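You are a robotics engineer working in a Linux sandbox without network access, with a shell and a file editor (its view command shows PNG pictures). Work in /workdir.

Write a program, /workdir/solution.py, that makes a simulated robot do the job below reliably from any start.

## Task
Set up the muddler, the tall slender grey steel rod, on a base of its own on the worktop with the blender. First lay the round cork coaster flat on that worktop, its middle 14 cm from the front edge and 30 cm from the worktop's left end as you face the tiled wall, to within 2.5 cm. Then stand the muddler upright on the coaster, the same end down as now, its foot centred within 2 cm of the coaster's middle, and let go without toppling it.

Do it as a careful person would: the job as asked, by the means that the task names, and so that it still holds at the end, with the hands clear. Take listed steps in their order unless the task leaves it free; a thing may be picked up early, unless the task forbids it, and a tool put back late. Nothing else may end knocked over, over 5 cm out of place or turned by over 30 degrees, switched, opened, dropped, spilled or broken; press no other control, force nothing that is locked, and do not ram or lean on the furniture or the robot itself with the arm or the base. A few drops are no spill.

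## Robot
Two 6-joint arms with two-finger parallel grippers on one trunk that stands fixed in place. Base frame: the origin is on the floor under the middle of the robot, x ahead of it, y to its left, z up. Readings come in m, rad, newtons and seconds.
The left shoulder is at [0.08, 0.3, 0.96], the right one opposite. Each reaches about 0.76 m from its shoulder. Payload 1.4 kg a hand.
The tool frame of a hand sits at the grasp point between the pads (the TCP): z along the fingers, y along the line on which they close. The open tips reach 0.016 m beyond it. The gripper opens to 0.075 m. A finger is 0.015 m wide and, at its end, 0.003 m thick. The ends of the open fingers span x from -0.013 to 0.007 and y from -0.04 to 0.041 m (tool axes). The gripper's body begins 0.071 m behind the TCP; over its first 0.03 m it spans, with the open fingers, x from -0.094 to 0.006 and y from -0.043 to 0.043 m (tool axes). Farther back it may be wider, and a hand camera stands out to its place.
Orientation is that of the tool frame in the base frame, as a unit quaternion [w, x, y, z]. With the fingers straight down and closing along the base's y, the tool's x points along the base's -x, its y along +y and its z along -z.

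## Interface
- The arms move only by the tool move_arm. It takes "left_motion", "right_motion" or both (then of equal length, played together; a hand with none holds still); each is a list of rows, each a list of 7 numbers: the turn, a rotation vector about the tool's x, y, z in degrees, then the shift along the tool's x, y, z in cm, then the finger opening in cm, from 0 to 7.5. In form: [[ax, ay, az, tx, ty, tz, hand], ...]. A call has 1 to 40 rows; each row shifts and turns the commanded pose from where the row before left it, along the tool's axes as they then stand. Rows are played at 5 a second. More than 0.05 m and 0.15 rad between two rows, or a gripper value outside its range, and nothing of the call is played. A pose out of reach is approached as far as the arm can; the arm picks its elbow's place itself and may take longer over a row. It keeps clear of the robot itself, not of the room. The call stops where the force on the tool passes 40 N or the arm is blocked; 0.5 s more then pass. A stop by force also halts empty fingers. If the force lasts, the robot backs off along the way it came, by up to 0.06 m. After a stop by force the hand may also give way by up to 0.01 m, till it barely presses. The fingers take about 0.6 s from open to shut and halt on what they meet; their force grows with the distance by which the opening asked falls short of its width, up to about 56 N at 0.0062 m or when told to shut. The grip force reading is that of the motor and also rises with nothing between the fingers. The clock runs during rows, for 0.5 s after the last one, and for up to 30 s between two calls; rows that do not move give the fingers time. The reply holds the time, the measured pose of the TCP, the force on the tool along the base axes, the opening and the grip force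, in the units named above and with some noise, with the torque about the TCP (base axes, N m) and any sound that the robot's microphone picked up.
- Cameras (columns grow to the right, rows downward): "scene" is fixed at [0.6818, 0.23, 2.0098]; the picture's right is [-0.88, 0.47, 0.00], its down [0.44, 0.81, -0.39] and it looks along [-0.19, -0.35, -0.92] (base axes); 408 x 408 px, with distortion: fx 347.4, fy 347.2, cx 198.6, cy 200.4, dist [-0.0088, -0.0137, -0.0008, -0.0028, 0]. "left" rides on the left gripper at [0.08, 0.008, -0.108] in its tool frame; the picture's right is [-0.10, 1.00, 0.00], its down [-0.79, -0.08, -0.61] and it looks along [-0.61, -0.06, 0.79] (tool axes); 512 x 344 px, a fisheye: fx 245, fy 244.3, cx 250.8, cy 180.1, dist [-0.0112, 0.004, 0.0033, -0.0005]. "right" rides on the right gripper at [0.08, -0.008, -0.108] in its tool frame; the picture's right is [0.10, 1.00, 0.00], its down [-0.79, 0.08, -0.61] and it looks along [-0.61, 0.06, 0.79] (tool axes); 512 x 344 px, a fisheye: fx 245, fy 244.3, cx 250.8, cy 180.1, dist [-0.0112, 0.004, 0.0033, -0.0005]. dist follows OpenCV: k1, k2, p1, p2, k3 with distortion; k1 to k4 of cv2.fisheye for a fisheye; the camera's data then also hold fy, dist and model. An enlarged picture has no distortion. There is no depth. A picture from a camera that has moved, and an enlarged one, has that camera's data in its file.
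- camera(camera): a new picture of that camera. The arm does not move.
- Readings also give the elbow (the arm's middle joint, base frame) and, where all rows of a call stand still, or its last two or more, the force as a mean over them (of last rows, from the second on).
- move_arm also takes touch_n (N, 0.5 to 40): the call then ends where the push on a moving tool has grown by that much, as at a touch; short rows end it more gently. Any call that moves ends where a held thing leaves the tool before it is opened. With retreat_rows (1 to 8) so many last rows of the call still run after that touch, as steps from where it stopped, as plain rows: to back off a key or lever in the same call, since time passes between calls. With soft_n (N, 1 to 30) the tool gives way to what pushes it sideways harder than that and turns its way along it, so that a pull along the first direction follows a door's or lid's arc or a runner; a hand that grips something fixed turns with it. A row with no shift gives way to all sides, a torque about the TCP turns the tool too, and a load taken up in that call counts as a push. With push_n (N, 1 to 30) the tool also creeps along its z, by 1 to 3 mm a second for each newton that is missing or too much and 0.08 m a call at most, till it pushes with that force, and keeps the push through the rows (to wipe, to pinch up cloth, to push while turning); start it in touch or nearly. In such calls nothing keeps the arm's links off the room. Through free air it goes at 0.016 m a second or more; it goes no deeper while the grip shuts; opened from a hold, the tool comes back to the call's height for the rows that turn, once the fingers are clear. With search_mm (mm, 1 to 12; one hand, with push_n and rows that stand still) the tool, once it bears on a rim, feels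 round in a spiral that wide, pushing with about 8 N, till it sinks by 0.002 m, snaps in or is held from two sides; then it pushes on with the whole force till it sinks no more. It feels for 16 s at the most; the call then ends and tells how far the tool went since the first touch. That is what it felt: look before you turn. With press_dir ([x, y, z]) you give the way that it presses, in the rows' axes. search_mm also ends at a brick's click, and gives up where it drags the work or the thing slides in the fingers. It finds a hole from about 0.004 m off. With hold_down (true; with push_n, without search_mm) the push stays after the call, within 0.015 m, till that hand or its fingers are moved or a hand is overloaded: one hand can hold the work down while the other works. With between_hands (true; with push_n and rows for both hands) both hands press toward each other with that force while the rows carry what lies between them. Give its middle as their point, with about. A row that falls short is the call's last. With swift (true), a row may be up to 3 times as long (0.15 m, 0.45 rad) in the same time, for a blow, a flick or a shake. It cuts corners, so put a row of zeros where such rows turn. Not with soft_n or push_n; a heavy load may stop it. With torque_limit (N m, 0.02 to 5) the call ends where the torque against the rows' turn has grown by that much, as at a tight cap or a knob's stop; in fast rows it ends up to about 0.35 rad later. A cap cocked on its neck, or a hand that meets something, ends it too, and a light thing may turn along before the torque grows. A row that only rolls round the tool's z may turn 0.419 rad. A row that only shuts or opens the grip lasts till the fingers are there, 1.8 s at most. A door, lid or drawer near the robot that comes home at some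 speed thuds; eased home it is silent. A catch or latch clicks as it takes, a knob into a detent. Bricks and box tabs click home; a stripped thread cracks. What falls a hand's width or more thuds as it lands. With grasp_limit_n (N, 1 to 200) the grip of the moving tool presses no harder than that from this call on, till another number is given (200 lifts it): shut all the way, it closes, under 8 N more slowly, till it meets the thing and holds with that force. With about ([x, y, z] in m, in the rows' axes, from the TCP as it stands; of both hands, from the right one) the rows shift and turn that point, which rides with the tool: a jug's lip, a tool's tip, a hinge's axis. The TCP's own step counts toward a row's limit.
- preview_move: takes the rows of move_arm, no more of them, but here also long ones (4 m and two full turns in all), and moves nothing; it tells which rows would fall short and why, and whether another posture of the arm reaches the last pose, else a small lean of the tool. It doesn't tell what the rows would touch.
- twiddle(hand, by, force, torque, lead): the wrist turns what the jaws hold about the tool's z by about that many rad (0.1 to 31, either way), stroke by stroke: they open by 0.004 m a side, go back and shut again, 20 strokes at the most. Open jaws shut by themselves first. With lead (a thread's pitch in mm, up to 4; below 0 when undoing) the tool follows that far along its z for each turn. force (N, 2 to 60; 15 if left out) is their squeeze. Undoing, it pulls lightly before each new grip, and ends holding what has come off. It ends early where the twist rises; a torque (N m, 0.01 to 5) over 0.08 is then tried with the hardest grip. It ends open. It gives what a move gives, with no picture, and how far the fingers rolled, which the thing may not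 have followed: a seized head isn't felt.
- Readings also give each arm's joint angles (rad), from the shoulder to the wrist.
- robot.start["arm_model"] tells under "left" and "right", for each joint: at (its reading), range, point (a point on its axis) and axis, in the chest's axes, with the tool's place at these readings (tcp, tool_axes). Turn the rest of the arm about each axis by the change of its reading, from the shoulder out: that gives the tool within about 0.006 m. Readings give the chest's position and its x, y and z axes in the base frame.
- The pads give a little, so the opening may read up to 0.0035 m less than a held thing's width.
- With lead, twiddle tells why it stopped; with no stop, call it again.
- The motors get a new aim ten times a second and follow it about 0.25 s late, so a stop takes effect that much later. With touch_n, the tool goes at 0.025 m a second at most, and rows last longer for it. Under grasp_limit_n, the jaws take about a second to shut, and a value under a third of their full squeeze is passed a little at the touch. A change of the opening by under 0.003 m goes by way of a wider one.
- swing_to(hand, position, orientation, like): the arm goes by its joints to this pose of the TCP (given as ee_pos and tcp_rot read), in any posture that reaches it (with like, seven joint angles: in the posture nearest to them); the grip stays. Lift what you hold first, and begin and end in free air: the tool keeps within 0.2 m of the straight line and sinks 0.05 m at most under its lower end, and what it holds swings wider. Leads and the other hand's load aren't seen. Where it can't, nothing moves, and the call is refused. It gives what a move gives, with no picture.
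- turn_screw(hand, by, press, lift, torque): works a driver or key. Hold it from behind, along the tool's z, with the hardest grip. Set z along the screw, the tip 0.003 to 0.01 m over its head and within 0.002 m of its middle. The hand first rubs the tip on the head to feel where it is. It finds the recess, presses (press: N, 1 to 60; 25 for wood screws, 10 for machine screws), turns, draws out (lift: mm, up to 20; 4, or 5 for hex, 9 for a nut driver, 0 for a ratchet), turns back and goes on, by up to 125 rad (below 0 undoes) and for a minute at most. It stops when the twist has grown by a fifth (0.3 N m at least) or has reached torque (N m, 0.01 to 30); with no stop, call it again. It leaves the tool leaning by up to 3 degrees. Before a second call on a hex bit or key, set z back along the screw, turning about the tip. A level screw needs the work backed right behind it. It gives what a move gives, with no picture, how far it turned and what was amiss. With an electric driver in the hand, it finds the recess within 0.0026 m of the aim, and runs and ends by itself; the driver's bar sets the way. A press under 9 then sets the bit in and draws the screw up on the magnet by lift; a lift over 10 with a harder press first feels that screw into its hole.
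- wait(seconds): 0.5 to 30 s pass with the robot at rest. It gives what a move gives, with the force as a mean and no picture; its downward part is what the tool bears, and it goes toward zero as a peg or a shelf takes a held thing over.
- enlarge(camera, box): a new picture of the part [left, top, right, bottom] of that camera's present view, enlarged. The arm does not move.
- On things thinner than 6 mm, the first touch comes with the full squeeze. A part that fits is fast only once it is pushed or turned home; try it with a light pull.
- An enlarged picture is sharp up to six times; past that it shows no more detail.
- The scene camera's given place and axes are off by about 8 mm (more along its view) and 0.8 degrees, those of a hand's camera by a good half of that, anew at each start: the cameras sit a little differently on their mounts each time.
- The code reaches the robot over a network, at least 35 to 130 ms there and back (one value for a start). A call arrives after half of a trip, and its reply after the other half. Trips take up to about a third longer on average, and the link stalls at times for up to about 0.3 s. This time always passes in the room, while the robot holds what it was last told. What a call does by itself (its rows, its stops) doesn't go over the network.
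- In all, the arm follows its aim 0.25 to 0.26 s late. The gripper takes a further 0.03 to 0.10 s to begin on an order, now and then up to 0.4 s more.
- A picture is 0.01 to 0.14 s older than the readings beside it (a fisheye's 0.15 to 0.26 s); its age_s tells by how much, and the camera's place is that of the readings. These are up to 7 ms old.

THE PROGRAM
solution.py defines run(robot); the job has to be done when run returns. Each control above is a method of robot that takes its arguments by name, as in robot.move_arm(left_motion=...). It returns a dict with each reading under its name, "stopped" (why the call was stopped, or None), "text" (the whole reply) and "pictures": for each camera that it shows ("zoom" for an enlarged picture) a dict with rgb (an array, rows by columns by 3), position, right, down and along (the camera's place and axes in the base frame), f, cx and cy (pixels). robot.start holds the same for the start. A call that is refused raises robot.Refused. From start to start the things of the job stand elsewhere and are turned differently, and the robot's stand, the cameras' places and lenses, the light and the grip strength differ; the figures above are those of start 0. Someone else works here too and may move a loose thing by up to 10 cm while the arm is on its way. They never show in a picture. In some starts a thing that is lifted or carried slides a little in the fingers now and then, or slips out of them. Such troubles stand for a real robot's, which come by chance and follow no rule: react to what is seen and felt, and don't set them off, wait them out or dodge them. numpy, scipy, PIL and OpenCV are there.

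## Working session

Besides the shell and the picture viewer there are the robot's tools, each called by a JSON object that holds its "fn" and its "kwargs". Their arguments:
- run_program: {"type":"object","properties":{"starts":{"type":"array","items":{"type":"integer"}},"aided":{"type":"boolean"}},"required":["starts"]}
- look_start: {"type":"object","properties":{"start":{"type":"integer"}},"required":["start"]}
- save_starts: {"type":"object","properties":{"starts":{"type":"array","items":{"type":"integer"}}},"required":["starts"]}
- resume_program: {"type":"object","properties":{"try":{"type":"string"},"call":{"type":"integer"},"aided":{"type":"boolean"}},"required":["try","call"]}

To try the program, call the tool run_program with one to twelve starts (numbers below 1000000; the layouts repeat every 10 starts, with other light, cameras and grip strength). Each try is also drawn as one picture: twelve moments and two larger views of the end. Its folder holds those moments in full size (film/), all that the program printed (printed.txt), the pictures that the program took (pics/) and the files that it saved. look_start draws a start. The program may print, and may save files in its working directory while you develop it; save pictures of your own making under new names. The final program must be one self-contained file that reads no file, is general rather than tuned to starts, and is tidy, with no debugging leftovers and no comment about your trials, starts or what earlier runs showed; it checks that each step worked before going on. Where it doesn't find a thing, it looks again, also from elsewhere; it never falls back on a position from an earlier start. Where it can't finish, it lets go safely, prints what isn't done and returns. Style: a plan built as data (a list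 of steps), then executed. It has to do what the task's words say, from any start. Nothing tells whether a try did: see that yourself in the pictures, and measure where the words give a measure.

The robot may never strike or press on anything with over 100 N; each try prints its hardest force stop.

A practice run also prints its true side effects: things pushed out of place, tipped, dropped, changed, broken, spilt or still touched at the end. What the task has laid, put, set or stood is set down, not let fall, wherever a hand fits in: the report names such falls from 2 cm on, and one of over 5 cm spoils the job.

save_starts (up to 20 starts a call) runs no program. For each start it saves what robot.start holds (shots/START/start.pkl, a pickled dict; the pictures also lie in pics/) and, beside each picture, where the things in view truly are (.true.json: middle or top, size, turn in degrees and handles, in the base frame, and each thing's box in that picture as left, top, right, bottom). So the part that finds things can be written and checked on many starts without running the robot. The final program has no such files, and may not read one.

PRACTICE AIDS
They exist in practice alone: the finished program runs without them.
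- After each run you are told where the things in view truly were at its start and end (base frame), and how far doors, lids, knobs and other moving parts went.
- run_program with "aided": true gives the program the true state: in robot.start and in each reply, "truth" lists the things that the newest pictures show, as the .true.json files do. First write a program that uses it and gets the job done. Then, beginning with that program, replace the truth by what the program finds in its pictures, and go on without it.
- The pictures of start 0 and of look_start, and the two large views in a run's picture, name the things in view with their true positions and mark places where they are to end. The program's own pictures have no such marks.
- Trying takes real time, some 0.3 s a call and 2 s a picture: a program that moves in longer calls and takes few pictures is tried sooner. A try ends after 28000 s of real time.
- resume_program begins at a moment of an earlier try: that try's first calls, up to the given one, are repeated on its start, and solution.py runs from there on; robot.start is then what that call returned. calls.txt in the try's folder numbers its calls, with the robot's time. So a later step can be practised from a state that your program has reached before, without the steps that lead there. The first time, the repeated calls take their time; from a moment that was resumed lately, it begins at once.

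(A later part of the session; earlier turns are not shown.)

View /workdir/dev/a.png

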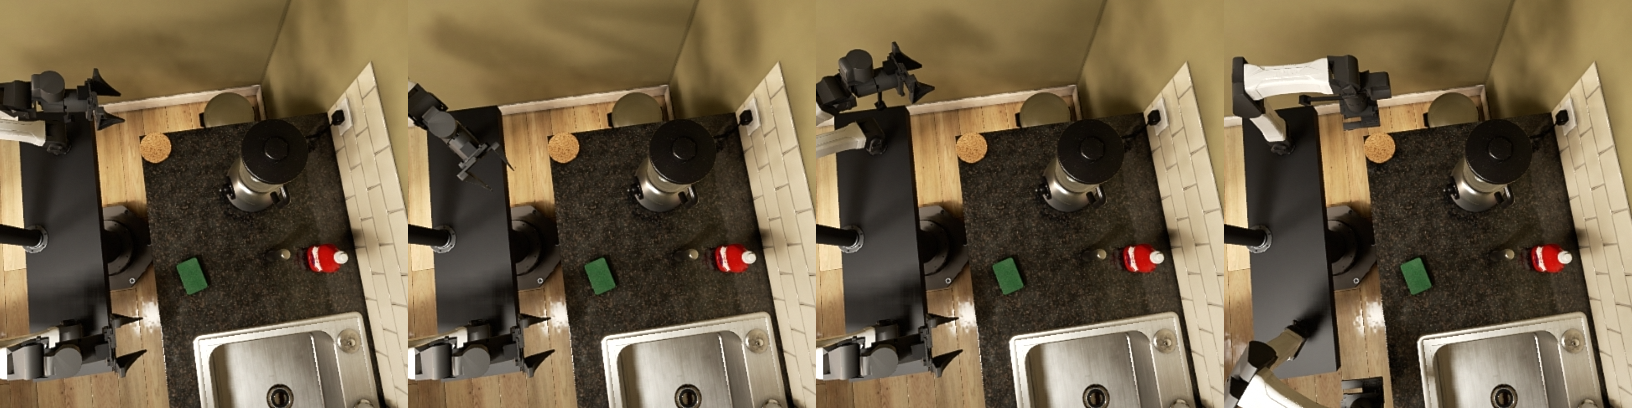

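```bash
cd /workdir && cat src/a_head.py src/b_view.py src/c_top.py src/d_coaster.py
```

```text
"""Slide the cork coaster to its place on the worktop, then stand the muddler on it."""
from dataclasses import dataclass

import cv2
import numpy as np
from scipy.optimize import least_squares
from scipy.spatial.transform import Rotation

# The job: the coaster's middle from the front edge and from the left end (m).
FROM_FRONT, FROM_LEFT = 0.14, 0.30
COASTER_LEEWAY = 0.019
STROKES = 14

# Sizes of the things (m).
TOP = 0.91
COASTER_RADIUS, COASTER_THICKNESS = 0.05, 0.006
MUDDLER_HEIGHT, HEAD_HEIGHT, HEAD_RADIUS, HEAD_BEVEL = 0.205, 0.031, 0.0175, 0.003
MUDDLER_PROFILE = ((HEAD_HEIGHT, 0.033, 0.06, 0.085, 0.11, 0.14, 0.17, 0.183, 0.195),
                   (HEAD_RADIUS, 0.0165, 0.0145, 0.0126, 0.0115, 0.0125, 0.0139, 0.0141, 0.0122))

# Finger openings (cm), and the place of a hand's camera in its tool frame (m).
OPEN, SHUT = 7.5, 0.0
HAND_CAMERA = np.array([0.08, 0.0, -0.108])

# How far each joint trails its command (rad): always, and against its motion.
JOINT_SAG = np.array([-0.0007, 0.0008, -0.004, 0.0017, 0.0, 0.0])
JOINT_FRICTION = np.array([0.0035, 0.0095, 0.0085, 0.007, 0.005, 0.005])

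# The coaster is wider than the gripper, so it is slid with the side of the shut fingertips.
SLIDE_PITCH = 50
TIP_AHEAD, TIP_BELOW = 0.008, 0.02
CONTACT = COASTER_RADIUS + 0.004
RUN_UP, RIM_GAP, PUSH, HOVER = 0.018, 0.01, 0.022, 0.0022
MAX_SLANT, MAX_STEER = np.radians(25), np.radians(15)
SLIDE_HEADINGS = {"left": np.radians(range(-45, 46, 5)), "right": np.radians(range(-20, 41, 5))}

# The muddler is held from the side, just above its waist.
GRIP_HEIGHT, GRIP_DEPTH = 0.135, 0.004
HELD_WIDTHS = 0.018, 0.033
CARRY_HEIGHT = 0.042

# The stops on the way to the grip: how far short of it, and how far off the muddler's place may still be.
APPROACH = (0.15, 0.03), (0.09, 0.012), (0.045, 0.006), (0.0, 0.004)

# Where the right hand looks for the muddler from: ahead of and beside its shoulder, and its heading in degrees.
LOOKOUTS = (0.27, 0.18, -10), (0.27, -0.10, 20), (0.24, 0.0, 0), (0.22, -0.18, 25), (0.26, 0.10, 10), (0.2, 0.25, -20)

UP = np.array([0.0, 0.0, 1.0])


class GiveUp(Exception):
    """A step cannot be finished."""


class Interrupted(Exception):
    """A move or a try at a step did not go as planned."""


# ---------------------------------------------------------------- geometry

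def flat(heading):
    """The level unit vector with this heading."""
    return np.stack([np.cos(heading), np.sin(heading), np.zeros_like(heading)], -1)


def heading_of(vector):
    return np.arctan2(vector[1], vector[0])


def wrapped(angle):
    return (angle + np.pi) % (2 * np.pi) - np.pi


def at_height(point, z):
    return np.array([point[0], point[1], z])


def apart(a, b):
    """The level distance between two points."""
    return np.hypot(a[0] - b[0], a[1] - b[1])


def turn_matrix(vector):
    return Rotation.from_rotvec(vector).as_matrix()


def turn_vector(matrix):
    return Rotation.from_matrix(matrix).as_rotvec()


def hand_axes(heading, pitch):
    """Tool axes with the fingers pitched down by so many degrees, closing on a level line."""
    pitch = np.radians(pitch)
    z = np.cos(pitch) * flat(heading) - np.sin(pitch) * UP
    y = np.cross(UP, flat(heading))
    return np.column_stack([np.cross(y, z), y, z])


# ---------------------------------------------------------------- pictures

class View:
    """A picture with its camera."""

    def __init__(self, picture):
        self.rgb = np.asarray(picture["rgb"], np.float32) / 255
        self.position = np.array(picture["position"], float)
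        self.axes = np.column_stack([picture[k] for k in ("right", "down", "along")]).astype(float)
        self.focal = np.array([picture["f"], picture.get("fy", picture["f"])], float)
        self.centre = np.array([picture["cx"], picture["cy"]], float)
        self.fisheye = picture.get("model") == "fisheye"
        self.dist = np.array(picture.get("dist", np.zeros(5)), float)

    def turn(self, matrix, pivot):
        """Correct the camera's pose by a turn about the pivot."""
        self.axes = matrix @ self.axes
        self.position = pivot + matrix @ (self.position - pivot)

    def _fisheye_gain(self, angle):
        return 1 + sum(k * angle ** (2 * i + 2) for i, k in enumerate(self.dist))

    def project(self, points):
        x, y, z = np.moveaxis((points - self.position) @ self.axes, -1, 0)
        if self.fisheye:
            off_axis = np.hypot(x, y) + 1e-12
            angle = np.arctan2(off_axis, z)
            scale = angle * self._fisheye_gain(angle) / off_axis
            a, b = x * scale, y * scale
        else:
            k1, k2, p1, p2, k3 = self.dist
            x, y = x / np.maximum(z, 1e-3), y / np.maximum(z, 1e-3)
            r = np.minimum(x * x + y * y, 1.0)
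            scale = 1 + k1 * r + k2 * r ** 2 + k3 * r ** 3
            a = x * scale + 2 * p1 * x * y + p2 * (r + 2 * x * x)
            b = y * scale + p1 * (r + 2 * y * y) + 2 * p2 * x * y
        return self.centre + self.focal * np.stack([a, b], -1)

    def rays(self, pixels):
        """Unit directions, in the base frame, of the pixels of a hand camera."""
        plane = (pixels - self.centre) / self.focal
        radius = angle = np.linalg.norm(plane, axis=-1, keepdims=True) + 1e-12
        for _ in range(5):
            angle = radius / self._fisheye_gain(angle)
        return np.concatenate([plane / radius * np.sin(angle), np.cos(angle)], -1) @ self.axes.T

    def at_pixels(self, pixels):
        """Colours at a two-dimensional array of pixels; NaN outside the picture."""
        return cv2.remap(self.rgb, pixels.astype(np.float32), None, cv2.INTER_LINEAR,
                         borderValue=(np.nan,) * 3)

    def colours(self, points):
        return self.at_pixels(self.project(points))


def upright_correction(view):
    """The turn that lines a hand picture's straight edges up with the room's axes."""
    grey = cv2.resize(np.uint8(view.rgb.mean(2) * 255), None, fx=2, fy=2, interpolation=cv2.INTER_CUBIC)
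    found = cv2.createLineSegmentDetector(cv2.LSD_REFINE_STD, 0.8, 0.6, 1.0).detect(grey)[0]
    if found is None:
        return np.eye(3)
    ends = (found.reshape(-1, 2, 2) + 0.5) / 2 - 0.5
    length = np.linalg.norm(ends[:, 0] - ends[:, 1], axis=1)
    across, down = (ends.mean(1) - view.centre).T
    on_gripper = (down > -40) & (np.abs(across) < 75 + (down + 40) * 0.95)
    keep = (length > 8) & (np.hypot(across, down) < 245) & ~on_gripper
    normals = np.cross(view.rays(ends[keep, 0]), view.rays(ends[keep, 1]))
    normals /= np.linalg.norm(normals, axis=1, keepdims=True)
    turn = np.eye(3)
    for spread in np.radians([6, 5, 4, 3, 3, 2, 2, 1.5, 1.5, 1, 1, 1, 1, 1]):
        turned = normals @ turn.T
        axis = np.eye(3)[np.abs(turned).argmin(1)]
        misfit = (turned * axis).sum(1)
        slope = np.cross(turned, axis)
        weighted = slope.T * np.minimum(length[keep], 40) / 10 / (1 + (misfit / spread) ** 2) ** 2
        step = np.linalg.solve(weighted @ slope + 0.1 * np.eye(3), weighted @ misfit + 0.1 * turn_vector(turn))
        turn = turn_matrix(-step) @ turn
    return turn


def grid(origin, first, second, first_steps, second_steps):
    return origin + first_steps[:, None, None] * first + second_steps[None, :, None] * second


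def blurred(values, rows, columns):
    return cv2.blur(np.asarray(values, np.float32), (columns, rows), borderType=cv2.BORDER_REPLICATE)


# ---------------------------------------------------------------- the worktop

@dataclass
class Worktop:
    """The front left corner, and the unit vectors towards the wall and along the front edge."""
    corner: np.ndarray
    inward: np.ndarray
    rightward: np.ndarray

    def point(self, depth, along):
        return self.corner + depth * self.inward + along * self.rightward

    def measure(self, points):
        """Distances from the front edge and from the left end."""
        return (points - self.corner) @ self.inward, (points - self.corner) @ self.rightward

    def under(self, points, margin=0.0):
        depth, along = self.measure(points)
        return (depth > margin) & (along > margin)


def tone(colours):
    """Lightness and two tints, scaled so that a step of 1 is a plain difference."""
    red, green, blue = np.moveaxis(np.log(colours + 0.04), -1, 0)
    return np.stack([(red + green + blue) / 3 / 0.5, (red + green - 2 * blue) / 0.3, (red - green) / 0.15], -1)


def find_worktop(view):
    """The worktop in a scene picture, or None."""
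    ahead = view.colours(grid(TOP * UP, flat(0.0), flat(np.pi / 2), np.arange(0.45, 0.85, 0.004),
                              np.arange(-0.3, 0.2, 0.004)))
    stone = np.nanmedian(tone(blurred(ahead, 5, 5)).reshape(-1, 3), axis=0)

    def unlike_stone(colours):
        return np.linalg.norm(tone(blurred(colours, 3, 9)) - stone, axis=-1)

    def stone_ends(colours):
        unlike = unlike_stone(colours)
        outside, inside = np.roll(unlike, 2, 0), np.roll(unlike, -2, 0)
        return np.tanh((outside - inside) / 1.5) / (1 + (np.roll(unlike, -4, 0) / 1.2) ** 4)

    def sharpness(colours):
        slope = np.linalg.norm(np.gradient(blurred(colours, 3, 9), axis=0), axis=-1)
        return slope / (slope.max(0) + 0.01) / (1 + (np.roll(unlike_stone(colours), -6, 0) / 1.5) ** 4)

    def best_line(measure, start, along, inward, offsets):
        colours = view.colours(grid(start, inward, along, offsets, np.arange(0.01, 0.5, 0.003)))
        seen = blurred(np.isnan(colours[..., 0]), 9, 9) < 1e-3
        strength = (measure(np.nan_to_num(colours)) * seen).mean(1)[4:-4]
        return strength.max(), start + offsets[4:-4][strength.argmax()] * inward

    def best_corner(measure, start, yaws, offsets):
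        fits = []
        for yaw in yaws:
            inward, rightward = flat(yaw), flat(yaw - np.pi / 2)
            front, corner = best_line(measure, start, rightward, inward, offsets)
            left, corner = best_line(measure, corner, inward, rightward, offsets)
            fits.append((front + left, min(front, left), Worktop(corner, inward, rightward)))
        return max(fits, key=lambda fit: fit[0])[1:]

    strength, rough = best_corner(stone_ends, np.array([0.42, 0.25, TOP]), np.radians(np.arange(-8, 8.1, 0.8)),
                                  np.arange(-0.25, 0.25, 0.003))
    if strength < 0.1:
        return None
    yaws = heading_of(rough.inward) + np.radians(np.arange(-1.2, 1.3, 0.2))
    return best_corner(sharpness, rough.corner, yaws, np.arange(-0.018, 0.02, 0.001))[1]


# ---------------------------------------------------------------- the coaster

def corkiness(colours):
    """How tan a colour is, allowing for cork that is so brightly lit that it pales."""
    red, green, blue = np.moveaxis(colours, -1, 0)
    return np.minimum(red, 1.3 * green) - blue + 1.2 * np.maximum(0, np.minimum(red, 1.1 * green) - 0.88)


def cork_share(colours, on_cork, around):
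    """Rate colours from 0 to 1 by the mix that best tells the samples on the cork from those around it, or None."""
    def features(values):
        return np.concatenate([values, corkiness(values)[..., None]], -1)

    on_cork, around = (features(samples[~np.isnan(samples[..., 0])]) for samples in (on_cork, around))
    if min(len(on_cork), len(around)) < 50:
        return None
    on_cork = on_cork[on_cork[:, 0] >= 0.4 * np.percentile(on_cork[:, 0], 60)]
    contrast = on_cork.mean(0) - around.mean(0)
    mix = np.linalg.solve(np.cov(on_cork.T) + np.cov(around.T) + 1e-3 * np.eye(4), contrast)
    low, high = np.median(around @ mix), np.median(on_cork @ mix)
    if contrast[3] < 0.04 or high - low < 1:
        return None
    return (features(colours) @ mix - low) / (high - low)


def fit_coaster(view, guess, height_doubt):
    """Fit the rim near the guess. Gives the middle of the top face and the share of the rim that was seen."""
    outward = flat(np.linspace(0, 2 * np.pi, 72, endpoint=False))
    middle = np.array(guess, float)
    for reach in (0.016, 0.009, 0.005):
        facing = outward @ (view.position - middle) > COASTER_RADIUS
        rim = COASTER_RADIUS * outward - np.outer(facing, UP) * COASTER_THICKNESS / 2
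        pixels = view.project(middle + rim)
        along = np.roll(pixels, -1, 0) - np.roll(pixels, 1, 0)
        along /= np.linalg.norm(along, axis=1, keepdims=True)
        normal = along[:, ::-1] * [1, -1]
        normal *= np.sign(((pixels - view.project(middle)) * normal).sum(1, keepdims=True))
        per_metre = view.focal[0] / np.linalg.norm(middle - view.position)
        offsets = np.linspace(-1, 1, 41) * max(3.0, reach * per_metre)
        across = pixels[:, None] + offsets[:, None] * normal[:, None]
        slack = reach / COASTER_RADIUS
        rings = (0.3, 0.5, 0.65, 1 - 0.8 * slack), (1 + slack, 1.15 + slack, 1.3 + slack)
        cork = cork_share(np.mean([view.at_pixels(across + side * along[:, None]) for side in (-1, 0, 1)], axis=0),
                          *(view.colours(middle + np.multiply.outer(sizes, rim)) for sizes in rings))
        if cork is None:
            return middle, 0.0
        cork = blurred(np.nan_to_num(np.clip(cork, 0, 0.9), nan=0.5), 1, 5)
        drop = cork[:, :-8] - cork[:, 8:]
        clear = drop.max(1) > 0.25
        edge = pixels + offsets[4:-4][drop.argmax(1)][:, None] * normal
        weight = clear * np.where(facing, 0.4, 1.0)

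        def misses(point):
            return ((view.project(point + rim) - edge) * normal).sum(1)

        def residuals(point):
            return np.append(weight * misses(point), (point[2] - guess[2]) / height_doubt)

        middle = least_squares(residuals, middle, loss="soft_l1", f_scale=0.7, x_scale=0.01).x
    return middle, np.mean(clear & (np.abs(misses(middle)) < max(1.0, 0.002 * per_metre)))


def find_coaster(view, near, reach, allowed=None, height_doubt=1e-4):
    """The middle of the coaster's top face within reach of a point, or None."""
    pitch = 0.003
    steps = np.arange(-reach - 0.07, reach + 0.07, pitch)
    points = grid(near, flat(0.0), flat(np.pi / 2), steps, steps)
    cork = np.nan_to_num(np.clip(corkiness(view.colours(points)), 0, 0.35)).astype(np.float32)
    radius = np.hypot(*np.mgrid[-23:24, -23:24]) * pitch
    disc, ring = radius < COASTER_RADIUS - 0.004, np.abs(radius - COASTER_RADIUS - 0.011) < 0.007
    score = cv2.filter2D(cork, -1, disc / disc.sum() - ring / ring.sum())
    score[np.linalg.norm(points - near, axis=-1) > reach] = 0
    if allowed is not None:
        score[~allowed(points)] = 0
    if score.max() < 0.05:
        return None
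    middle, seen = fit_coaster(view, points[np.unravel_index(score.argmax(), score.shape)], height_doubt)
    return middle if seen > 0.55 else None
```

```bash
cd /workdir && cat src/e_muddler.py src/f_arm.py
```

```text
# ---------------------------------------------------------------- the muddler

def muddler_radius(height):
    return np.interp(height, *MUDDLER_PROFILE)


def steel_edge(inside, outside, full):
    """How plainly (-1 to 1) grey steel ends against something lighter or redder; full is the step that counts whole."""
    (red_in, green_in, _), (red_out, green_out, _) = (np.moveaxis(np.log(c + 0.08), -1, 0) for c in (inside, outside))
    step = np.maximum(red_out - red_in, (red_out - green_out) - (red_in - green_in) - 0.05)
    return np.nan_to_num(np.tanh(step / full) * (red_in - green_in < 0.55))


def rod_likeness(view, feet):
    """For a row of places on the worktop: how much the picture looks as if the muddler stood there (0 to 1)."""
    away = (feet - view.position) * [1, 1, 0]
    distance = np.linalg.norm(away, axis=-1, keepdims=True)
    sideways = np.cross(away / distance, UP)[:, None]
    margin = 1.8 * distance / view.focal[0]

    def colours(heights, offsets):
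        return view.colours(feet[:, None] + heights[:, None] * UP + offsets[..., None] * sideways)

    def flank(sign):
        heights = np.linspace(0.07, 0.18, 12)
        return steel_edge(*(colours(heights, sign * (muddler_radius(heights) + gap)) for gap in (-margin, margin)), 0.15)

    def band(height):
        return colours(np.full(5, height), np.linspace(-0.011, 0.011, 5)[None])

    shaft = np.minimum(flank(-1), flank(1)).mean(1)
    ends = steel_edge(band(0.175), band(0.235), 0.15)[:, [0, -1]].min(1)
    black_head = steel_edge(1.3 * band(0.015), band(0.06), 0.15).mean(1)
    return np.maximum(shaft, 0) * (0.2 + 0.5 * np.maximum(ends, 0) + 0.3 * np.maximum(black_head, 0))


def find_muddler(views, near, reach, allowed):
    """The place within reach of a point where the pictures agree on the muddler's foot, or None."""
    steps = np.arange(-reach, reach, 0.003)
    feet = grid(near, flat(0.0), flat(np.pi / 2), steps, steps)
    candidates = allowed(feet)
    scores = np.zeros((len(views), *candidates.shape), np.float32)
    for score, view in zip(scores, views):
        score[candidates] = np.concatenate([rod_likeness(view, part) for part in np.array_split(feet[candidates], 8)])
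        score[:] = 0.25 * score + 0.75 * cv2.dilate(score, np.ones((5, 5), np.uint8))
    agreed = scores.mean(0)
    return feet[np.unravel_index(agreed.argmax(), agreed.shape)] if agreed.max() > 0.6 else None


def fit_muddler(view, guess, doubt):
    """Fit the outline near the guess, whose distance and height may be off by the doubt.

    Gives the middle of the foot and the share of the flanks that was seen.
    """
    away = flat(heading_of(guess - view.position))
    sideways = np.cross(away, UP)
    heights, signs = np.tile(np.linspace(0.05, 0.185, 20), 2)[:, None], np.repeat([-1, 1], 20)[:, None]
    pair = np.array([[-1], [1]])
    flanks = heights * UP + signs * muddler_radius(heights) * sideways
    shoulders = (MUDDLER_HEIGHT - 0.003) * UP + 0.0085 * pair * sideways - 0.004 * away
    collar = HEAD_HEIGHT * UP + 0.008 * pair * sideways - 0.0145 * away
    outline = np.vstack([flanks, shoulders, collar])
    outward = np.vstack([signs * sideways, 0.8 * UP + 0.6 * pair * sideways, UP, UP])
    weights = np.append(np.full(40, 1 / 40), np.full(4, 0.1))
    pixel = apart(guess, view.position) / view.focal[0]

    def edges(feet, margin):
        return steel_edge(*(view.colours(feet[:, None] + outline + gap * outward) for gap in (-margin, margin)), 0.4)

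    row = guess + np.outer(np.arange(-0.03, 0.03, 0.0005), sideways)
    foot = row[blurred(rod_likeness(view, row)[None], 1, 7).argmax()]
    for across, along, margin in ((0.003, doubt, 1.6 * pixel), (0.001, doubt / 6, 1.1 * pixel)):
        steps = np.meshgrid(np.linspace(-across, across, 9), *[np.linspace(-along, along, 25)] * 2)
        feet = foot + np.stack(steps, -1).reshape(-1, 3) @ [sideways, away, UP]
        strain = (((feet - guess) @ np.column_stack([away, UP]) / doubt) ** 2).sum(1)
        foot = feet[(edges(feet, margin) @ weights - 0.02 * strain).argmax()]
    return foot, np.mean(edges(foot[None], 1.6 * pixel)[0, :40] > 0.25)


def foot_on_coaster(view, middle):
    """From the coaster's middle to the middle of the black foot that stands on it, or None."""
    pitch = 0.001
    steps = np.arange(-0.09, 0.0905, pitch)
    away = flat(heading_of(middle - view.position))
    points = grid(middle, away, np.cross(UP, away), steps, steps)
    inside = np.linalg.norm(points - middle, axis=-1) < COASTER_RADIUS - 0.004
    cork = np.nan_to_num(corkiness(view.colours(points)))
    hidden = np.where(inside, 1 - 2 * np.clip(cork / np.percentile(cork[inside], 75) / 0.7, 0, 1), 0)
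    ahead, aside = np.mgrid[-80:81, -80:81] * pitch
    covered = np.hypot(np.minimum(ahead - HEAD_BEVEL, 0), aside) < HEAD_RADIUS
    match = cv2.filter2D(hidden, -1, covered.astype(float), borderType=cv2.BORDER_CONSTANT) * inside
    unexplained = (np.maximum(hidden, 0).sum() - match.max()) / inside.sum()
    if match.max() * pitch ** 2 < np.pi * HEAD_RADIUS ** 2 / 3 or unexplained > 0.08:
        return None
    return points[np.unravel_index(match.argmax(), match.shape)] - middle


def muddler_lean(view, foot, ahead):
    """How far (rad) the muddler on this foot leans in a direction that runs across the line of sight."""
    sideways = np.cross(flat(heading_of(foot - view.position)), UP)
    heights, leans = np.linspace(0.06, 0.125, 14), np.linspace(-0.25, 0.25, 101)
    axis = foot + heights[:, None] * (UP + leans[:, None, None] * ahead)
    margin = 1.5 * apart(foot, view.position) / view.focal[0]

    def flank(sign):
        inside, outside = (view.colours(axis + np.outer(sign * (muddler_radius(heights) + gap), sideways))
                           for gap in (-margin, margin))
        return steel_edge(inside, outside, 0.4).mean(1)

    fit = flank(-1) + flank(1)
    return leans[fit.argmax()] if fit.max() > 0.3 else 0.0

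# ---------------------------------------------------------------- the arms

class Arm:
    """One arm. Orientations are the true ones, as far as its camera has shown how the readings are skewed."""

    def __init__(self, robot, side):
        self.robot, self.side = robot, side
        self.reading = robot.start
        self.model = robot.start["arm_model"][side]
        self.pivots = np.array(self.model["point"]) + robot.start["chest position"]
        self.base = at_height(self.pivots[0], self.pivots[1][2])
        self.skew = np.eye(3)
        self.offset = np.zeros(3)  # from where the scene camera shows a thing to where this hand finds it
        self.grip = OPEN
        self.aim, self.aim_axes = self.point, self.read_axes
        self.tip_ahead = TIP_AHEAD  # from the TCP to where the shut fingertips push
        self.lift = 0.0

    @property
    def point(self):
        return np.array(self.reading[self.side + "_ee_pos"])

    @property
    def read_axes(self):
        return Rotation.from_quat(np.roll(self.reading[self.side + "_tcp_rot"], -1)).as_matrix()

    @property
    def axes(self):
        return self.read_axes @ self.skew

    @property
    def opening(self):
        return self.reading[self.side + "_opening"]

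    def heading_to(self, point):
        return heading_of(point - self.base)

    def reaches(self, point, axes):
        """Whether the pose leaves the elbow a little bent and the wrist well inside its range."""
        wrist = point - 0.044 * axes[:, 0] - 0.167 * axes[:, 2]
        out = flat(self.heading_to(wrist))
        in_plane = out * (axes[:, 2] @ out) + UP * axes[2, 2]
        forearm_end = wrist - 0.0737 * in_plane / np.linalg.norm(in_plane)
        return np.linalg.norm(forearm_end - self.base - 0.02 * out) < 0.5 and np.linalg.norm(in_plane) > 0.5

    def jacobian(self):
        """How the tool shifts and turns as each joint turns."""
        turn, origin, columns = np.eye(3), np.zeros(3), []
        angles = np.subtract(self.reading[self.side + "_joint angles"], self.model["at"])
        for axis, pivot, angle in zip(np.array(self.model["axis"]), self.pivots, angles):
            if axis.any():
                columns.append(np.append(np.cross(turn @ axis, self.point - origin - turn @ pivot), turn @ axis))
                step = turn_matrix(angle * axis)
                turn, origin = turn @ step, origin + turn @ (pivot - step @ pivot)
        return np.column_stack(columns)

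    def send(self, aim, aim_axes, step=0.03, pause=0):
        """Move the commanded pose on a straight line, then hold for so many rows."""
        turn = turn_vector(self.aim_axes.T @ aim_axes)
        count = max(1, int(np.ceil(max(np.linalg.norm(aim - self.aim) / step, np.linalg.norm(turn) / 0.1))))
        rows = [[*np.degrees(turn / count),
                 *(self.aim_axes @ turn_matrix(turn * i / count)).T @ (aim - self.aim) / count * 100, self.grip]
                for i in range(count)]
        rows = np.array(rows + [[0] * 6 + [self.grip]] * pause, float).tolist()
        self.aim, self.aim_axes = aim, aim_axes
        for first in range(0, len(rows), 40):
            self.reading = self.robot.move_arm(**{self.side + "_motion": rows[first:first + 40]})
            if self.reading["stopped"] or "out of reach" in self.reading["text"]:
                self.aim, self.aim_axes = self.point, self.read_axes
                raise Interrupted(self.reading["stopped"] or "a pose was out of reach")

    def trim(self, point, axes, times):
        """Make up for the give in the joints."""
        for _ in range(times):
            turn = turn_vector(axes @ self.axes.T)
            if np.linalg.norm(point - self.point) < 0.003 and np.linalg.norm(turn) < 0.015:
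                break
            self.send(self.aim + point - self.point, turn_matrix(turn) @ self.aim_axes, 0.01)

    def go(self, point, axes, step=0.03, trims=0):
        self.lift = 0.0
        self.send(point, axes @ self.skew.T, step)
        self.trim(point, axes, trims)

    def carry(self, point, axes, step=0.012, trims=0):
        """Like go, but keeping the lead that the command has over the loaded hand."""
        self.send(point + (self.aim - self.point) * UP, axes @ self.axes.T @ self.aim_axes, step)
        self.trim(point, axes, trims)

    def set_fingers(self, grip, pause=0):
        self.grip = grip
        self.send(self.aim, self.aim_axes, pause=pause)

    def look(self, relevel=True):
        """A picture of the hand's camera, with its pose corrected."""
        self.reading = self.robot.wait(seconds=0.5)
        view = View(self.robot.camera(camera=self.side)["pictures"][self.side])
        view.turn(self.axes @ self.read_axes.T, self.point)
        if relevel:
            correction = upright_correction(view)
            view.turn(correction, self.point)
            self.skew = self.read_axes.T @ correction @ self.axes
        return view

    def feel_down(self, lowest, highest=np.inf, axes=None):
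        """Sink in small steps till the hand bears on something. Tells whether it did so between these heights.

        With axes, the hand keeps that orientation while the wrist is relieved of its load.
        """
        stalls = 0
        while self.point[2] > lowest and self.point[2] - self.aim[2] < 0.03:
            before = self.point[2]
            turn = np.zeros(3) if axes is None else turn_vector(axes @ self.axes.T)
            self.send(self.aim - 0.004 * UP, turn_matrix(turn) @ self.aim_axes)
            stalls = stalls + 1 if before - self.point[2] < 0.0015 else 0
            if stalls >= 2 and self.point[2] < highest and self.point[2] - self.aim[2] > 0.008:
                return True
        return False

    def nudge(self, point, axes):
        """Take a short step, leading each joint by as much as it will trail."""
        jacobian = self.jacobian()
        turns = np.linalg.solve(jacobian, np.append(point - self.point, turn_vector(axes @ self.axes.T)))
        lead = jacobian @ (JOINT_SAG + JOINT_FRICTION * np.tanh(turns / 0.002))
        self.send(point + lead[:3] + self.lift * UP, turn_matrix(lead[3:]) @ axes @ self.skew.T, 0.01)

    def skim(self, point, axes):
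        """Creep to a point close over the worktop. A hand too high sinks before it goes on; one that drags is eased."""
        steps = 1 + int(apart(point, self.point) / 0.008)
        for stop in np.linspace(self.point, point, steps + 1)[1:]:
            for _ in range(3):
                self.nudge(at_height(stop, np.clip(self.point[2], point[2] - 0.001, point[2])), axes)
                excess, drag = self.point[2] - point[2], max(0.0, apart(stop, self.point) - 0.004)
                self.lift = np.clip(self.lift - 0.4 * max(0.0, excess) + 0.4 * drag, -0.003, 0.005)
                if excess < 0.0015:
                    break

    def rest(self):
        """Rise clear of the worktop and draw back in front of the shoulder, facing the tiles."""
        if self.point[2] < TOP + 0.08:
            inward = max(0.0, apart(self.point, self.base) - 0.5) / 2 * flat(self.heading_to(self.point))
            self.go(at_height(self.point - inward, TOP + 0.085), self.axes)
        self.go(at_height(self.base + [0.24, 0, 0], TOP + 0.18), hand_axes(0.0, 20))
```

```bash
cd /workdir && cat src/g_job.py; cat dev/build.sh; cat dev/t1.py
```

```text
# ---------------------------------------------------------------- sliding

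@dataclass
class Stroke:
    """One slide of the coaster by a shift, with the hand at a heading. Places are as that hand finds them."""
    arm: Arm
    heading: float
    shift: np.ndarray
    direction: np.ndarray
    contact: float = CONTACT  # from the fingertips to the coaster's middle
    height: float = TOP + TIP_BELOW  # of the TCP
    middle: np.ndarray = None

    @property
    def axes(self):
        return hand_axes(self.heading, SLIDE_PITCH)

    def tcp_over(self, point):
        return at_height(point - self.arm.tip_ahead * flat(self.heading), self.height)

    def tcp_behind(self, middle, gap=0.0):
        return self.tcp_over(middle - (self.contact + gap) * self.direction)

    def touch(self, middle):
        """Rest the fingertips on the coaster, to learn the height at which they meet its rim."""
        arm = self.arm
        self.height = middle[2] + TIP_BELOW
        arm.go(self.tcp_over(middle) + 0.022 * UP, self.axes, step=0.02)
        if not arm.feel_down(self.height - 0.018, self.height + 0.018):
            raise Interrupted("the fingertips did not find the coaster's top")
        self.height = arm.point[2] - COASTER_THICKNESS + HOVER
        self.middle = find_coaster(arm.look(relevel=False), middle, 0.03, height_doubt=0.005)
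        if self.middle is None or apart(self.middle, middle) > 0.02:
            raise Interrupted("the coaster has been moved")

    def set_down(self):
        """Lift the fingertips and lower them behind the coaster."""
        behind = self.tcp_behind(self.middle, RUN_UP)
        self.arm.go(at_height(self.arm.point, self.height + 0.026), self.axes, step=0.011)
        self.arm.go(behind + 0.02 * UP, self.axes, step=0.015)
        for above in (0.012, 0.005, 0.0):
            self.arm.skim(behind + above * UP, self.axes)

    def push(self, distance):
        """Push straight on, and learn from where the coaster went just where the fingertips bear on it."""
        arm, direction = self.arm, self.direction
        arm.skim(self.tcp_behind(self.middle, -distance), self.axes)
        ridden_up = arm.point[2] > self.height + COASTER_THICKNESS / 2
        expected = self.middle + (arm.point - self.tcp_behind(self.middle)) @ direction * direction
        middle, seen = fit_coaster(arm.look(relevel=False), expected, 0.002)
        if seen < 0.35 or apart(middle, expected) > 0.018:
            raise Interrupted("the coaster is no longer at the fingertips")
        self.height += 0.6 * (middle[2] - self.middle[2])
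        self.middle = middle
        if ridden_up:
            return self.set_down()
        overshoot = (middle - expected) @ direction
        veer = (middle - expected - overshoot * direction) @ flat(self.heading)
        self.contact = np.clip(self.contact + 0.6 * overshoot, CONTACT - 0.012, CONTACT + 0.008)
        arm.tip_ahead = np.clip(arm.tip_ahead - np.clip(0.7 * veer, -0.003, 0.003), -0.006, 0.02)

    def steer(self, target):
        """Turn towards the target, as far as the fingers' side can push; go round clear of the rim for that."""
        now = heading_of(self.direction)
        square = self.heading + np.copysign(np.pi / 2, wrapped(now - self.heading))
        wanted = now + np.clip(wrapped(heading_of(target - self.middle) - now), -MAX_STEER, MAX_STEER)
        self.direction = flat(square + np.clip(wrapped(wanted - square), -1.4 * MAX_SLANT, 1.4 * MAX_SLANT))
        if abs((self.tcp_behind(self.middle) - self.arm.point) @ np.cross(UP, self.direction)) > 0.004:
            self.arm.skim(self.tcp_behind(self.middle, RIM_GAP), self.axes)

    def lift_off(self):
        away = -0.012 * self.direction - 0.01 * flat(self.heading) + 0.03 * UP
        self.arm.go(self.arm.point + away, self.axes, step=0.01)


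def stroke_between(arms, start, end):
    """The handiest stroke from one place of the coaster's middle to another, with its awkwardness."""
    best = np.inf, None
    shift = (end - start) * [1, 1, 0]
    for arm in arms:
        for heading in SLIDE_HEADINGS[arm.side]:
            slant = abs(abs(wrapped(heading_of(shift) - heading)) - np.pi / 2)
            awkwardness = slant + 0.8 * abs(heading - arm.heading_to(end))
            if slant > MAX_SLANT or awkwardness >= best[0]:
                continue
            stroke = Stroke(arm, heading, shift, flat(heading_of(shift)))
            poses = stroke.tcp_over(start), stroke.tcp_behind(start, RUN_UP), stroke.tcp_behind(end)
            spare = arm.offset + 0.01 * flat(arm.heading_to(end)) + 0.02 * UP
            if all(arm.reaches(pose + spare, stroke.axes) for pose in poses):
                best = awkwardness, stroke
    return best


def next_stroke(arms, worktop, start, goal):
    """The stroke to the goal, or else the first of two that meet in the strip along the front edge."""
    stroke = stroke_between(arms, start, goal)[1]
    if stroke is not None:
        return stroke
    best = np.inf, None
    for depth in np.arange(0.07, FROM_FRONT + 0.011, 0.01):
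        for along in np.arange(0.08, FROM_LEFT + 0.021, 0.015):
            via = at_height(worktop.point(depth, along), goal[2])
            if min(apart(start, via), apart(via, goal)) < 0.02:
                continue
            first, stroke = stroke_between(arms, start, via)
            if first < best[0]:
                cost = first + stroke_between(arms, via, goal)[0] + 10 * (apart(start, via) + apart(via, goal))
                best = min(best, (cost, stroke), key=lambda choice: choice[0])
    return best[1]


# ---------------------------------------------------------------- the job

class Job:
    """The steps of the job, and what they have found out so far."""

    def __init__(self, robot):
        self.robot = robot
        self.arms = self.left, self.right = Arm(robot, "left"), Arm(robot, "right")
        self.worktop = self.coaster = None  # as the scene camera shows them
        self.watched = None  # the coaster as the left hand's camera shows it
        self.muddler = None  # its foot as the right hand's camera shows it
        self.taken_at = self.grip_pitch = None  # the right hand's pose at the grip, as long as it holds

    @property
    def goal(self):
        return self.worktop.point(FROM_FRONT, FROM_LEFT) + COASTER_THICKNESS * UP

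    @property
    def miss(self):
        return apart(self.coaster, self.goal)

    def scene(self):
        return View(self.robot.camera(camera="scene")["pictures"]["scene"])

    def search_scene(self, finder, what):
        """Look with the scene camera; if need be again, with the left hand out of the way."""
        found = finder(self.scene())
        for heading in (-0.9, 0.4):
            if found is None:
                self.left.go(at_height(self.left.base + 0.24 * flat(heading), TOP + 0.18), hand_axes(heading, 20))
                found = finder(self.scene())
                self.left.rest()
        if found is None:
            raise GiveUp(f"{what} is not to be seen")
        return found

    def rest_arms(self):
        for arm in self.arms:
            arm.rest()

    def ready_arms(self):
        self.rest_arms()
        for arm in self.arms:
            arm.look()

    def survey_worktop(self):
        self.worktop = self.search_scene(find_worktop, "the worktop's corner")

    # -------- the coaster

    def locate_coaster(self):
        self.coaster = self.search_scene(
            lambda view: find_coaster(view, self.goal, 0.45, self.worktop.under), "the coaster")

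    def overlook_coaster(self, arm, back):
        """Bring the hand's camera over the coaster. Gives the picture and the coaster's middle in it."""
        heading = arm.heading_to(self.coaster)
        radius = max(0.2, apart(self.coaster, arm.base) - back)
        arm.grip = OPEN
        arm.go(at_height(arm.base + radius * flat(heading), TOP + 0.15), hand_axes(heading, 45))
        view = arm.look()
        middle = find_coaster(view, self.coaster, 0.07, height_doubt=0.01)
        if middle is None:
            raise Interrupted(f"the {arm.side} hand's camera does not show the coaster")
        return view, middle

    def match_cameras(self, arm):
        """Show the coaster to a hand's camera and to the scene camera. Tells whether something stands on it."""
        view, middle = self.overlook_coaster(arm, 0.16)
        self.locate_coaster()
        arm.offset = (middle - self.coaster) * [1, 1, 0]
        arm.rest()
        return foot_on_coaster(view, middle) is not None

    def approach_coaster(self, stroke):
        """Bring the shut fingers over the coaster. Gives its middle as that hand's camera shows it."""
        arm = stroke.arm
        expected = self.coaster + arm.offset
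        arm.grip = SHUT
        arm.go(expected - 0.04 * flat(stroke.heading) + 0.09 * UP, stroke.axes)
        middle = find_coaster(arm.look(), expected, 0.06, height_doubt=0.01)
        if middle is None or apart(middle, expected) > 0.035:
            raise Interrupted("the coaster is not where it was")
        arm.offset = (middle - self.coaster) * [1, 1, 0]
        return middle

    def slide(self, stroke):
        """Push the coaster along bit by bit, steering by the hand's camera and, near the end, by the scene camera."""
        arm = stroke.arm
        stroke.touch(self.approach_coaster(stroke))
        stroke.set_down()
        target = stroke.middle + stroke.shift
        for _ in range(int(np.linalg.norm(stroke.shift) / PUSH) + 5):
            distance = min(PUSH, 0.9 * (target - stroke.middle) @ stroke.direction)
            if distance < 0.003 or not arm.reaches(stroke.tcp_behind(stroke.middle, -distance), stroke.axes):
                break
            stroke.push(distance)
            if apart(target, stroke.middle) < 0.05:
                near = at_height(stroke.middle - arm.offset, self.goal[2])
                overhead = find_coaster(self.scene(), near, 0.03)
                if overhead is not None:
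                    target = stroke.middle + self.coaster + stroke.shift - overhead
            if (target - stroke.middle) @ stroke.direction > 0.008:
                stroke.steer(target)
        stroke.lift_off()

    def lay_coaster(self):
        matched = False
        for strokes in range(STROKES + 1):
            self.locate_coaster()
            if self.miss < min(0.012 + 0.001 * strokes, COASTER_LEEWAY):
                return
            if strokes == STROKES:
                raise GiveUp("the coaster does not come to its place")
            try:
                if not matched:
                    occupied, matched = self.match_cameras(self.left), True
                    self.right.offset = self.left.offset
                stroke = None if occupied else next_stroke(self.arms, self.worktop, self.coaster, self.goal)
                if stroke is None and self.miss < COASTER_LEEWAY:
                    return
                if stroke is None:
                    raise GiveUp("something stands on the coaster" if occupied else "the coaster is out of reach")
                self.slide(stroke)
                stroke.arm.rest()
            except Interrupted as reason:
                print("Looking for the coaster again:", reason)
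                matched = False
                self.rest_arms()

    def sight_coaster(self):
        """Show the right hand where the muddler is to go, and post the left hand to watch there."""
        self.match_cameras(self.right)
        if self.miss > COASTER_LEEWAY:
            raise Interrupted("the coaster has left its place")
        self.watched = self.overlook_coaster(self.left, 0.19)[1]

    def watch_coaster(self):
        """A picture from the left hand's post, and the coaster's middle in it; it must not have moved."""
        view = self.left.look(relevel=False)
        middle, seen = fit_coaster(view, self.watched, 1e-4)
        if seen < 0.25 or apart(middle, self.watched) > 0.008:
            raise Interrupted("the coaster has been moved")
        return view, middle

    # -------- the muddler

    def locate_muddler(self):
        """Look from several places with the right hand's camera, till three pictures agree."""
        arm, views = self.right, []
        arm.grip = OPEN
        for ahead, aside, heading in LOOKOUTS:
            arm.go(at_height(arm.base + [ahead, aside, 0], TOP + 0.18), hand_axes(np.radians(heading), 20))
            views.append(arm.look())
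            if len(views) >= 3:
                self.muddler = find_muddler(views[-3:], self.worktop.point(0.25, 0.42), 0.33, self.worktop.under)
                if self.muddler is not None:
                    return
        raise GiveUp("the muddler is not to be seen standing on the worktop")

    def grip_pose(self):
        """The TCP and the steepest pitch at which the right hand reaches the muddler, its camera clear of the worktop."""
        heading = self.right.heading_to(self.muddler)
        for pitch in (20, 15, 10, 5, 0):
            axes = hand_axes(heading, pitch)
            height = max(GRIP_HEIGHT, 0.08 - (axes @ HAND_CAMERA)[2])
            point = at_height(self.muddler + GRIP_DEPTH * flat(heading), self.muddler[2] + height)
            if self.right.reaches(point + 0.015 * UP, axes):
                return point, pitch
        raise GiveUp("the muddler is out of reach")

    def grip_muddler(self):
        arm = self.right
        arm.grip = OPEN
        for back, doubt in APPROACH:
            point, pitch = self.grip_pose()
            heading = arm.heading_to(point)
            arm.go(point - back * flat(heading), hand_axes(heading, pitch), step=0.015, trims=2 if back < 0.05 else 0)
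            self.muddler, seen = fit_muddler(arm.look(), self.muddler, doubt)
            if seen < 0.5:
                raise Interrupted("the muddler is not where it was")
        if apart(self.grip_pose()[0], arm.point) > 0.012:
            raise Interrupted("the muddler is not between the fingers")
        arm.set_fingers(4.0)
        arm.set_fingers(SHUT, pause=2)
        self.taken_at, self.grip_pitch = arm.point, np.degrees(np.arcsin(-arm.axes[2, 2]))
        self.check_grip()

    @property
    def holding(self):
        return HELD_WIDTHS[0] < self.right.opening < HELD_WIDTHS[1]

    def check_grip(self):
        if not self.holding:
            raise Interrupted("the muddler is not in the fingers")

    def upright_at(self, point):
        """The right hand's orientation that holds the muddler upright at this point."""
        return hand_axes(self.right.heading_to(point), self.grip_pitch)

    def move_muddler(self, point, trims=0):
        self.right.carry(point, self.upright_at(point), trims=trims)
        self.check_grip()

    def lift_muddler(self):
        """Take the weight in small steps, so that the foot leaves the worktop straight up."""
        arm = self.right
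        self.watch_coaster()
        for _ in range(8):
            if arm.point[2] < self.taken_at[2] + 0.018:
                arm.trim(at_height(self.taken_at, arm.point[2] + 0.007), self.upright_at(self.taken_at), 1)
        inward = -0.025 * flat(arm.heading_to(self.taken_at))
        self.move_muddler(self.taken_at + inward + CARRY_HEIGHT * UP, trims=1)

    def carry_muddler(self):
        arm = self.right
        place = self.coaster + arm.offset
        above = at_height(place + GRIP_DEPTH * flat(arm.heading_to(place)), self.taken_at[2] + CARRY_HEIGHT)
        self.move_muddler(above)
        arm.look()
        self.move_muddler(above - 0.008 * UP, trims=2)
        self.watch_coaster()

    def lower_muddler(self):
        if not self.right.feel_down(self.taken_at[2] - 0.025, axes=self.upright_at(self.right.point)):
            raise Interrupted("the muddler's foot did not touch down")

    def centre_muddler(self):
        """Set the foot on the cork; while the left hand's camera shows it off the middle or leaning, set it again."""
        arm = self.right
        for tries in range(6):
            hanging = arm.aim, arm.aim_axes
            self.lower_muddler()
            self.check_grip()
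            view, middle = self.watch_coaster()
            off = foot_on_coaster(view, middle)
            if off is None:
                raise Interrupted("the muddler's foot is not on the coaster")
            ahead = flat(arm.heading_to(arm.point))
            lean = muddler_lean(view, middle + off, ahead)
            if np.linalg.norm(off) < 0.008 + 0.001 * tries and abs(lean) < 0.05 + 0.006 * tries:
                return
            better = arm.point - off - lean * GRIP_HEIGHT * ahead
            self.grip_pitch -= np.degrees(lean)
            arm.send(*hanging, step=0.01)
            self.move_muddler(better + 0.016 * UP, trims=2)
        raise Interrupted("the muddler does not come to stand in the coaster's middle")

    def release_muddler(self):
        """Open by degrees, so that the muddler settles between the fingers, and draw back."""
        arm = self.right
        width = arm.opening * 100
        for grip, pause in ((width + 0.4, 2), (width + 1.2, 1), (OPEN, 1)):
            arm.set_fingers(min(grip, OPEN), pause)
        self.taken_at = None
        self.draw_back()

    def draw_back(self):
        arm = self.right
        back = min(0.13, max(0.0, apart(arm.point, arm.base) - 0.3))
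        arm.go(arm.point - back * flat(heading_of(arm.axes[:, 2])), arm.axes, step=0.015)

    def check_muddler(self):
        """From both sides it has to hide just the strip of cork behind the coaster's middle."""
        for view, middle in (self.watch_coaster(), self.overlook_coaster(self.right, 0.17)):
            off = foot_on_coaster(view, middle)
            if off is None or np.linalg.norm(off) > 0.016:
                raise Interrupted("the muddler does not stand in the middle of the coaster")

    # -------- winding up

    def put_back(self):
        """Stand the held muddler where it was taken from, or failing that where it is."""
        try:
            self.move_muddler(at_height(self.right.point, self.taken_at[2] + CARRY_HEIGHT))
            self.move_muddler(self.taken_at + 0.025 * UP)
        except (Interrupted, self.robot.Refused) as reason:
            print("The muddler could not be taken back:", reason)
        self.lower_muddler()

    def clear_hands(self):
        """Let go safely of what is held, and bring both hands to rest."""
        if self.taken_at is not None:
            if self.holding:
                self.put_back()
            self.release_muddler()
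        elif self.right.grip == OPEN:
            self.draw_back()
        self.rest_arms()


# ---------------------------------------------------------------- the plan

PLAN = [
    ("raise the hands", Job.ready_arms),
    ("find the worktop's corner", Job.survey_worktop),
    ("lay the coaster at its place", Job.lay_coaster),
    ("find the muddler", Job.locate_muddler),
    ("sight the coaster from both hands", Job.sight_coaster),
    ("grip the muddler", Job.grip_muddler),
    ("lift the muddler", Job.lift_muddler),
    ("carry the muddler to the coaster", Job.carry_muddler),
    ("set the muddler on the coaster's middle", Job.centre_muddler),
    ("let go of the muddler", Job.release_muddler),
    ("check that the muddler stands", Job.check_muddler),
    ("take the hands away", Job.clear_hands),
]
ATTEMPTS = 5


def run(robot):
    """Work through the plan. After a mishap clear the hands and start over: what is done already is only checked."""
    job = Job(robot)
    for _ in range(ATTEMPTS):
        left_to_do = list(PLAN)
        try:
            while left_to_do:
                left_to_do[0][1](job)
                left_to_do.pop(0)
            print("Done: the muddler stands on the coaster.")
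            return
        except (Interrupted, GiveUp, robot.Refused) as reason:
            print(f"Could not {left_to_do[0][0]}: {reason}")
            hopeless = isinstance(reason, GiveUp)
        try:
            job.clear_hands()
        except (Interrupted, robot.Refused) as reason:
            print("Could not clear the hands:", reason)
        if hopeless:
            break
    print("Not done:", "; ".join(name for name, _ in left_to_do))
#!/bin/sh
cd /workdir; cat src/[a-g]_*.py "$@" > solution.py; python -c "import ast;ast.parse(open('solution.py').read())"
import pickle,json,time,sys
exec(''.join(open(f'src/{n}.py').read() for n in ('a_head','b_view','c_top','d_coaster')))
np.set_printoptions(precision=1,suppress=True,linewidth=160)
def tr(n): return {t['name']:t for t in json.load(open(f'shots/{n}/pics/000_scene.true.json'))['things']}
LAY={}
for n in range(60):
    for k,t in tr(n).items(): LAY.setdefault(n%10,{}).setdefault(k,t)
E=[]
for n in range(60):
    v=View(pickle.load(open(f'shots/{n}/start.pkl','rb'))['pictures']['scene']); T=dict(LAY[n%10]); T.update(tr(n)); t=time.time()
    w=find_worktop(v)
    if w is None: print(n,'no worktop'); continue
    c=find_coaster(v,w.point(0.25,0.3)+0.006*UP,0.4,w.under)
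    top=T['left back bar worktop']['top']; corner=np.array([top[0]-0.31,top[1]+0.3,0.91]); ct=np.array(T['coaster']['centre'])
    if c is None: print(n,'no coaster'); continue
    e=(np.array(w.measure(c))-[ct[0]-corner[0],corner[1]-ct[1]])*1000; E.append([*e,*(np.array(w.measure(v.position))*1000)])
    if np.abs(e).max()>4.5: print(n,'rel',e,'abs',(c-ct)[:2]*1000,'yaw %.1f'%np.degrees(heading_of(w.inward)),np.array(w.measure(v.position))*100,'%.1fs'%(time.time()-t))
E=np.array(E); print(E[:,:2].mean(0),E[:,:2].std(0),np.abs(E[:,:2]).max(0))
```

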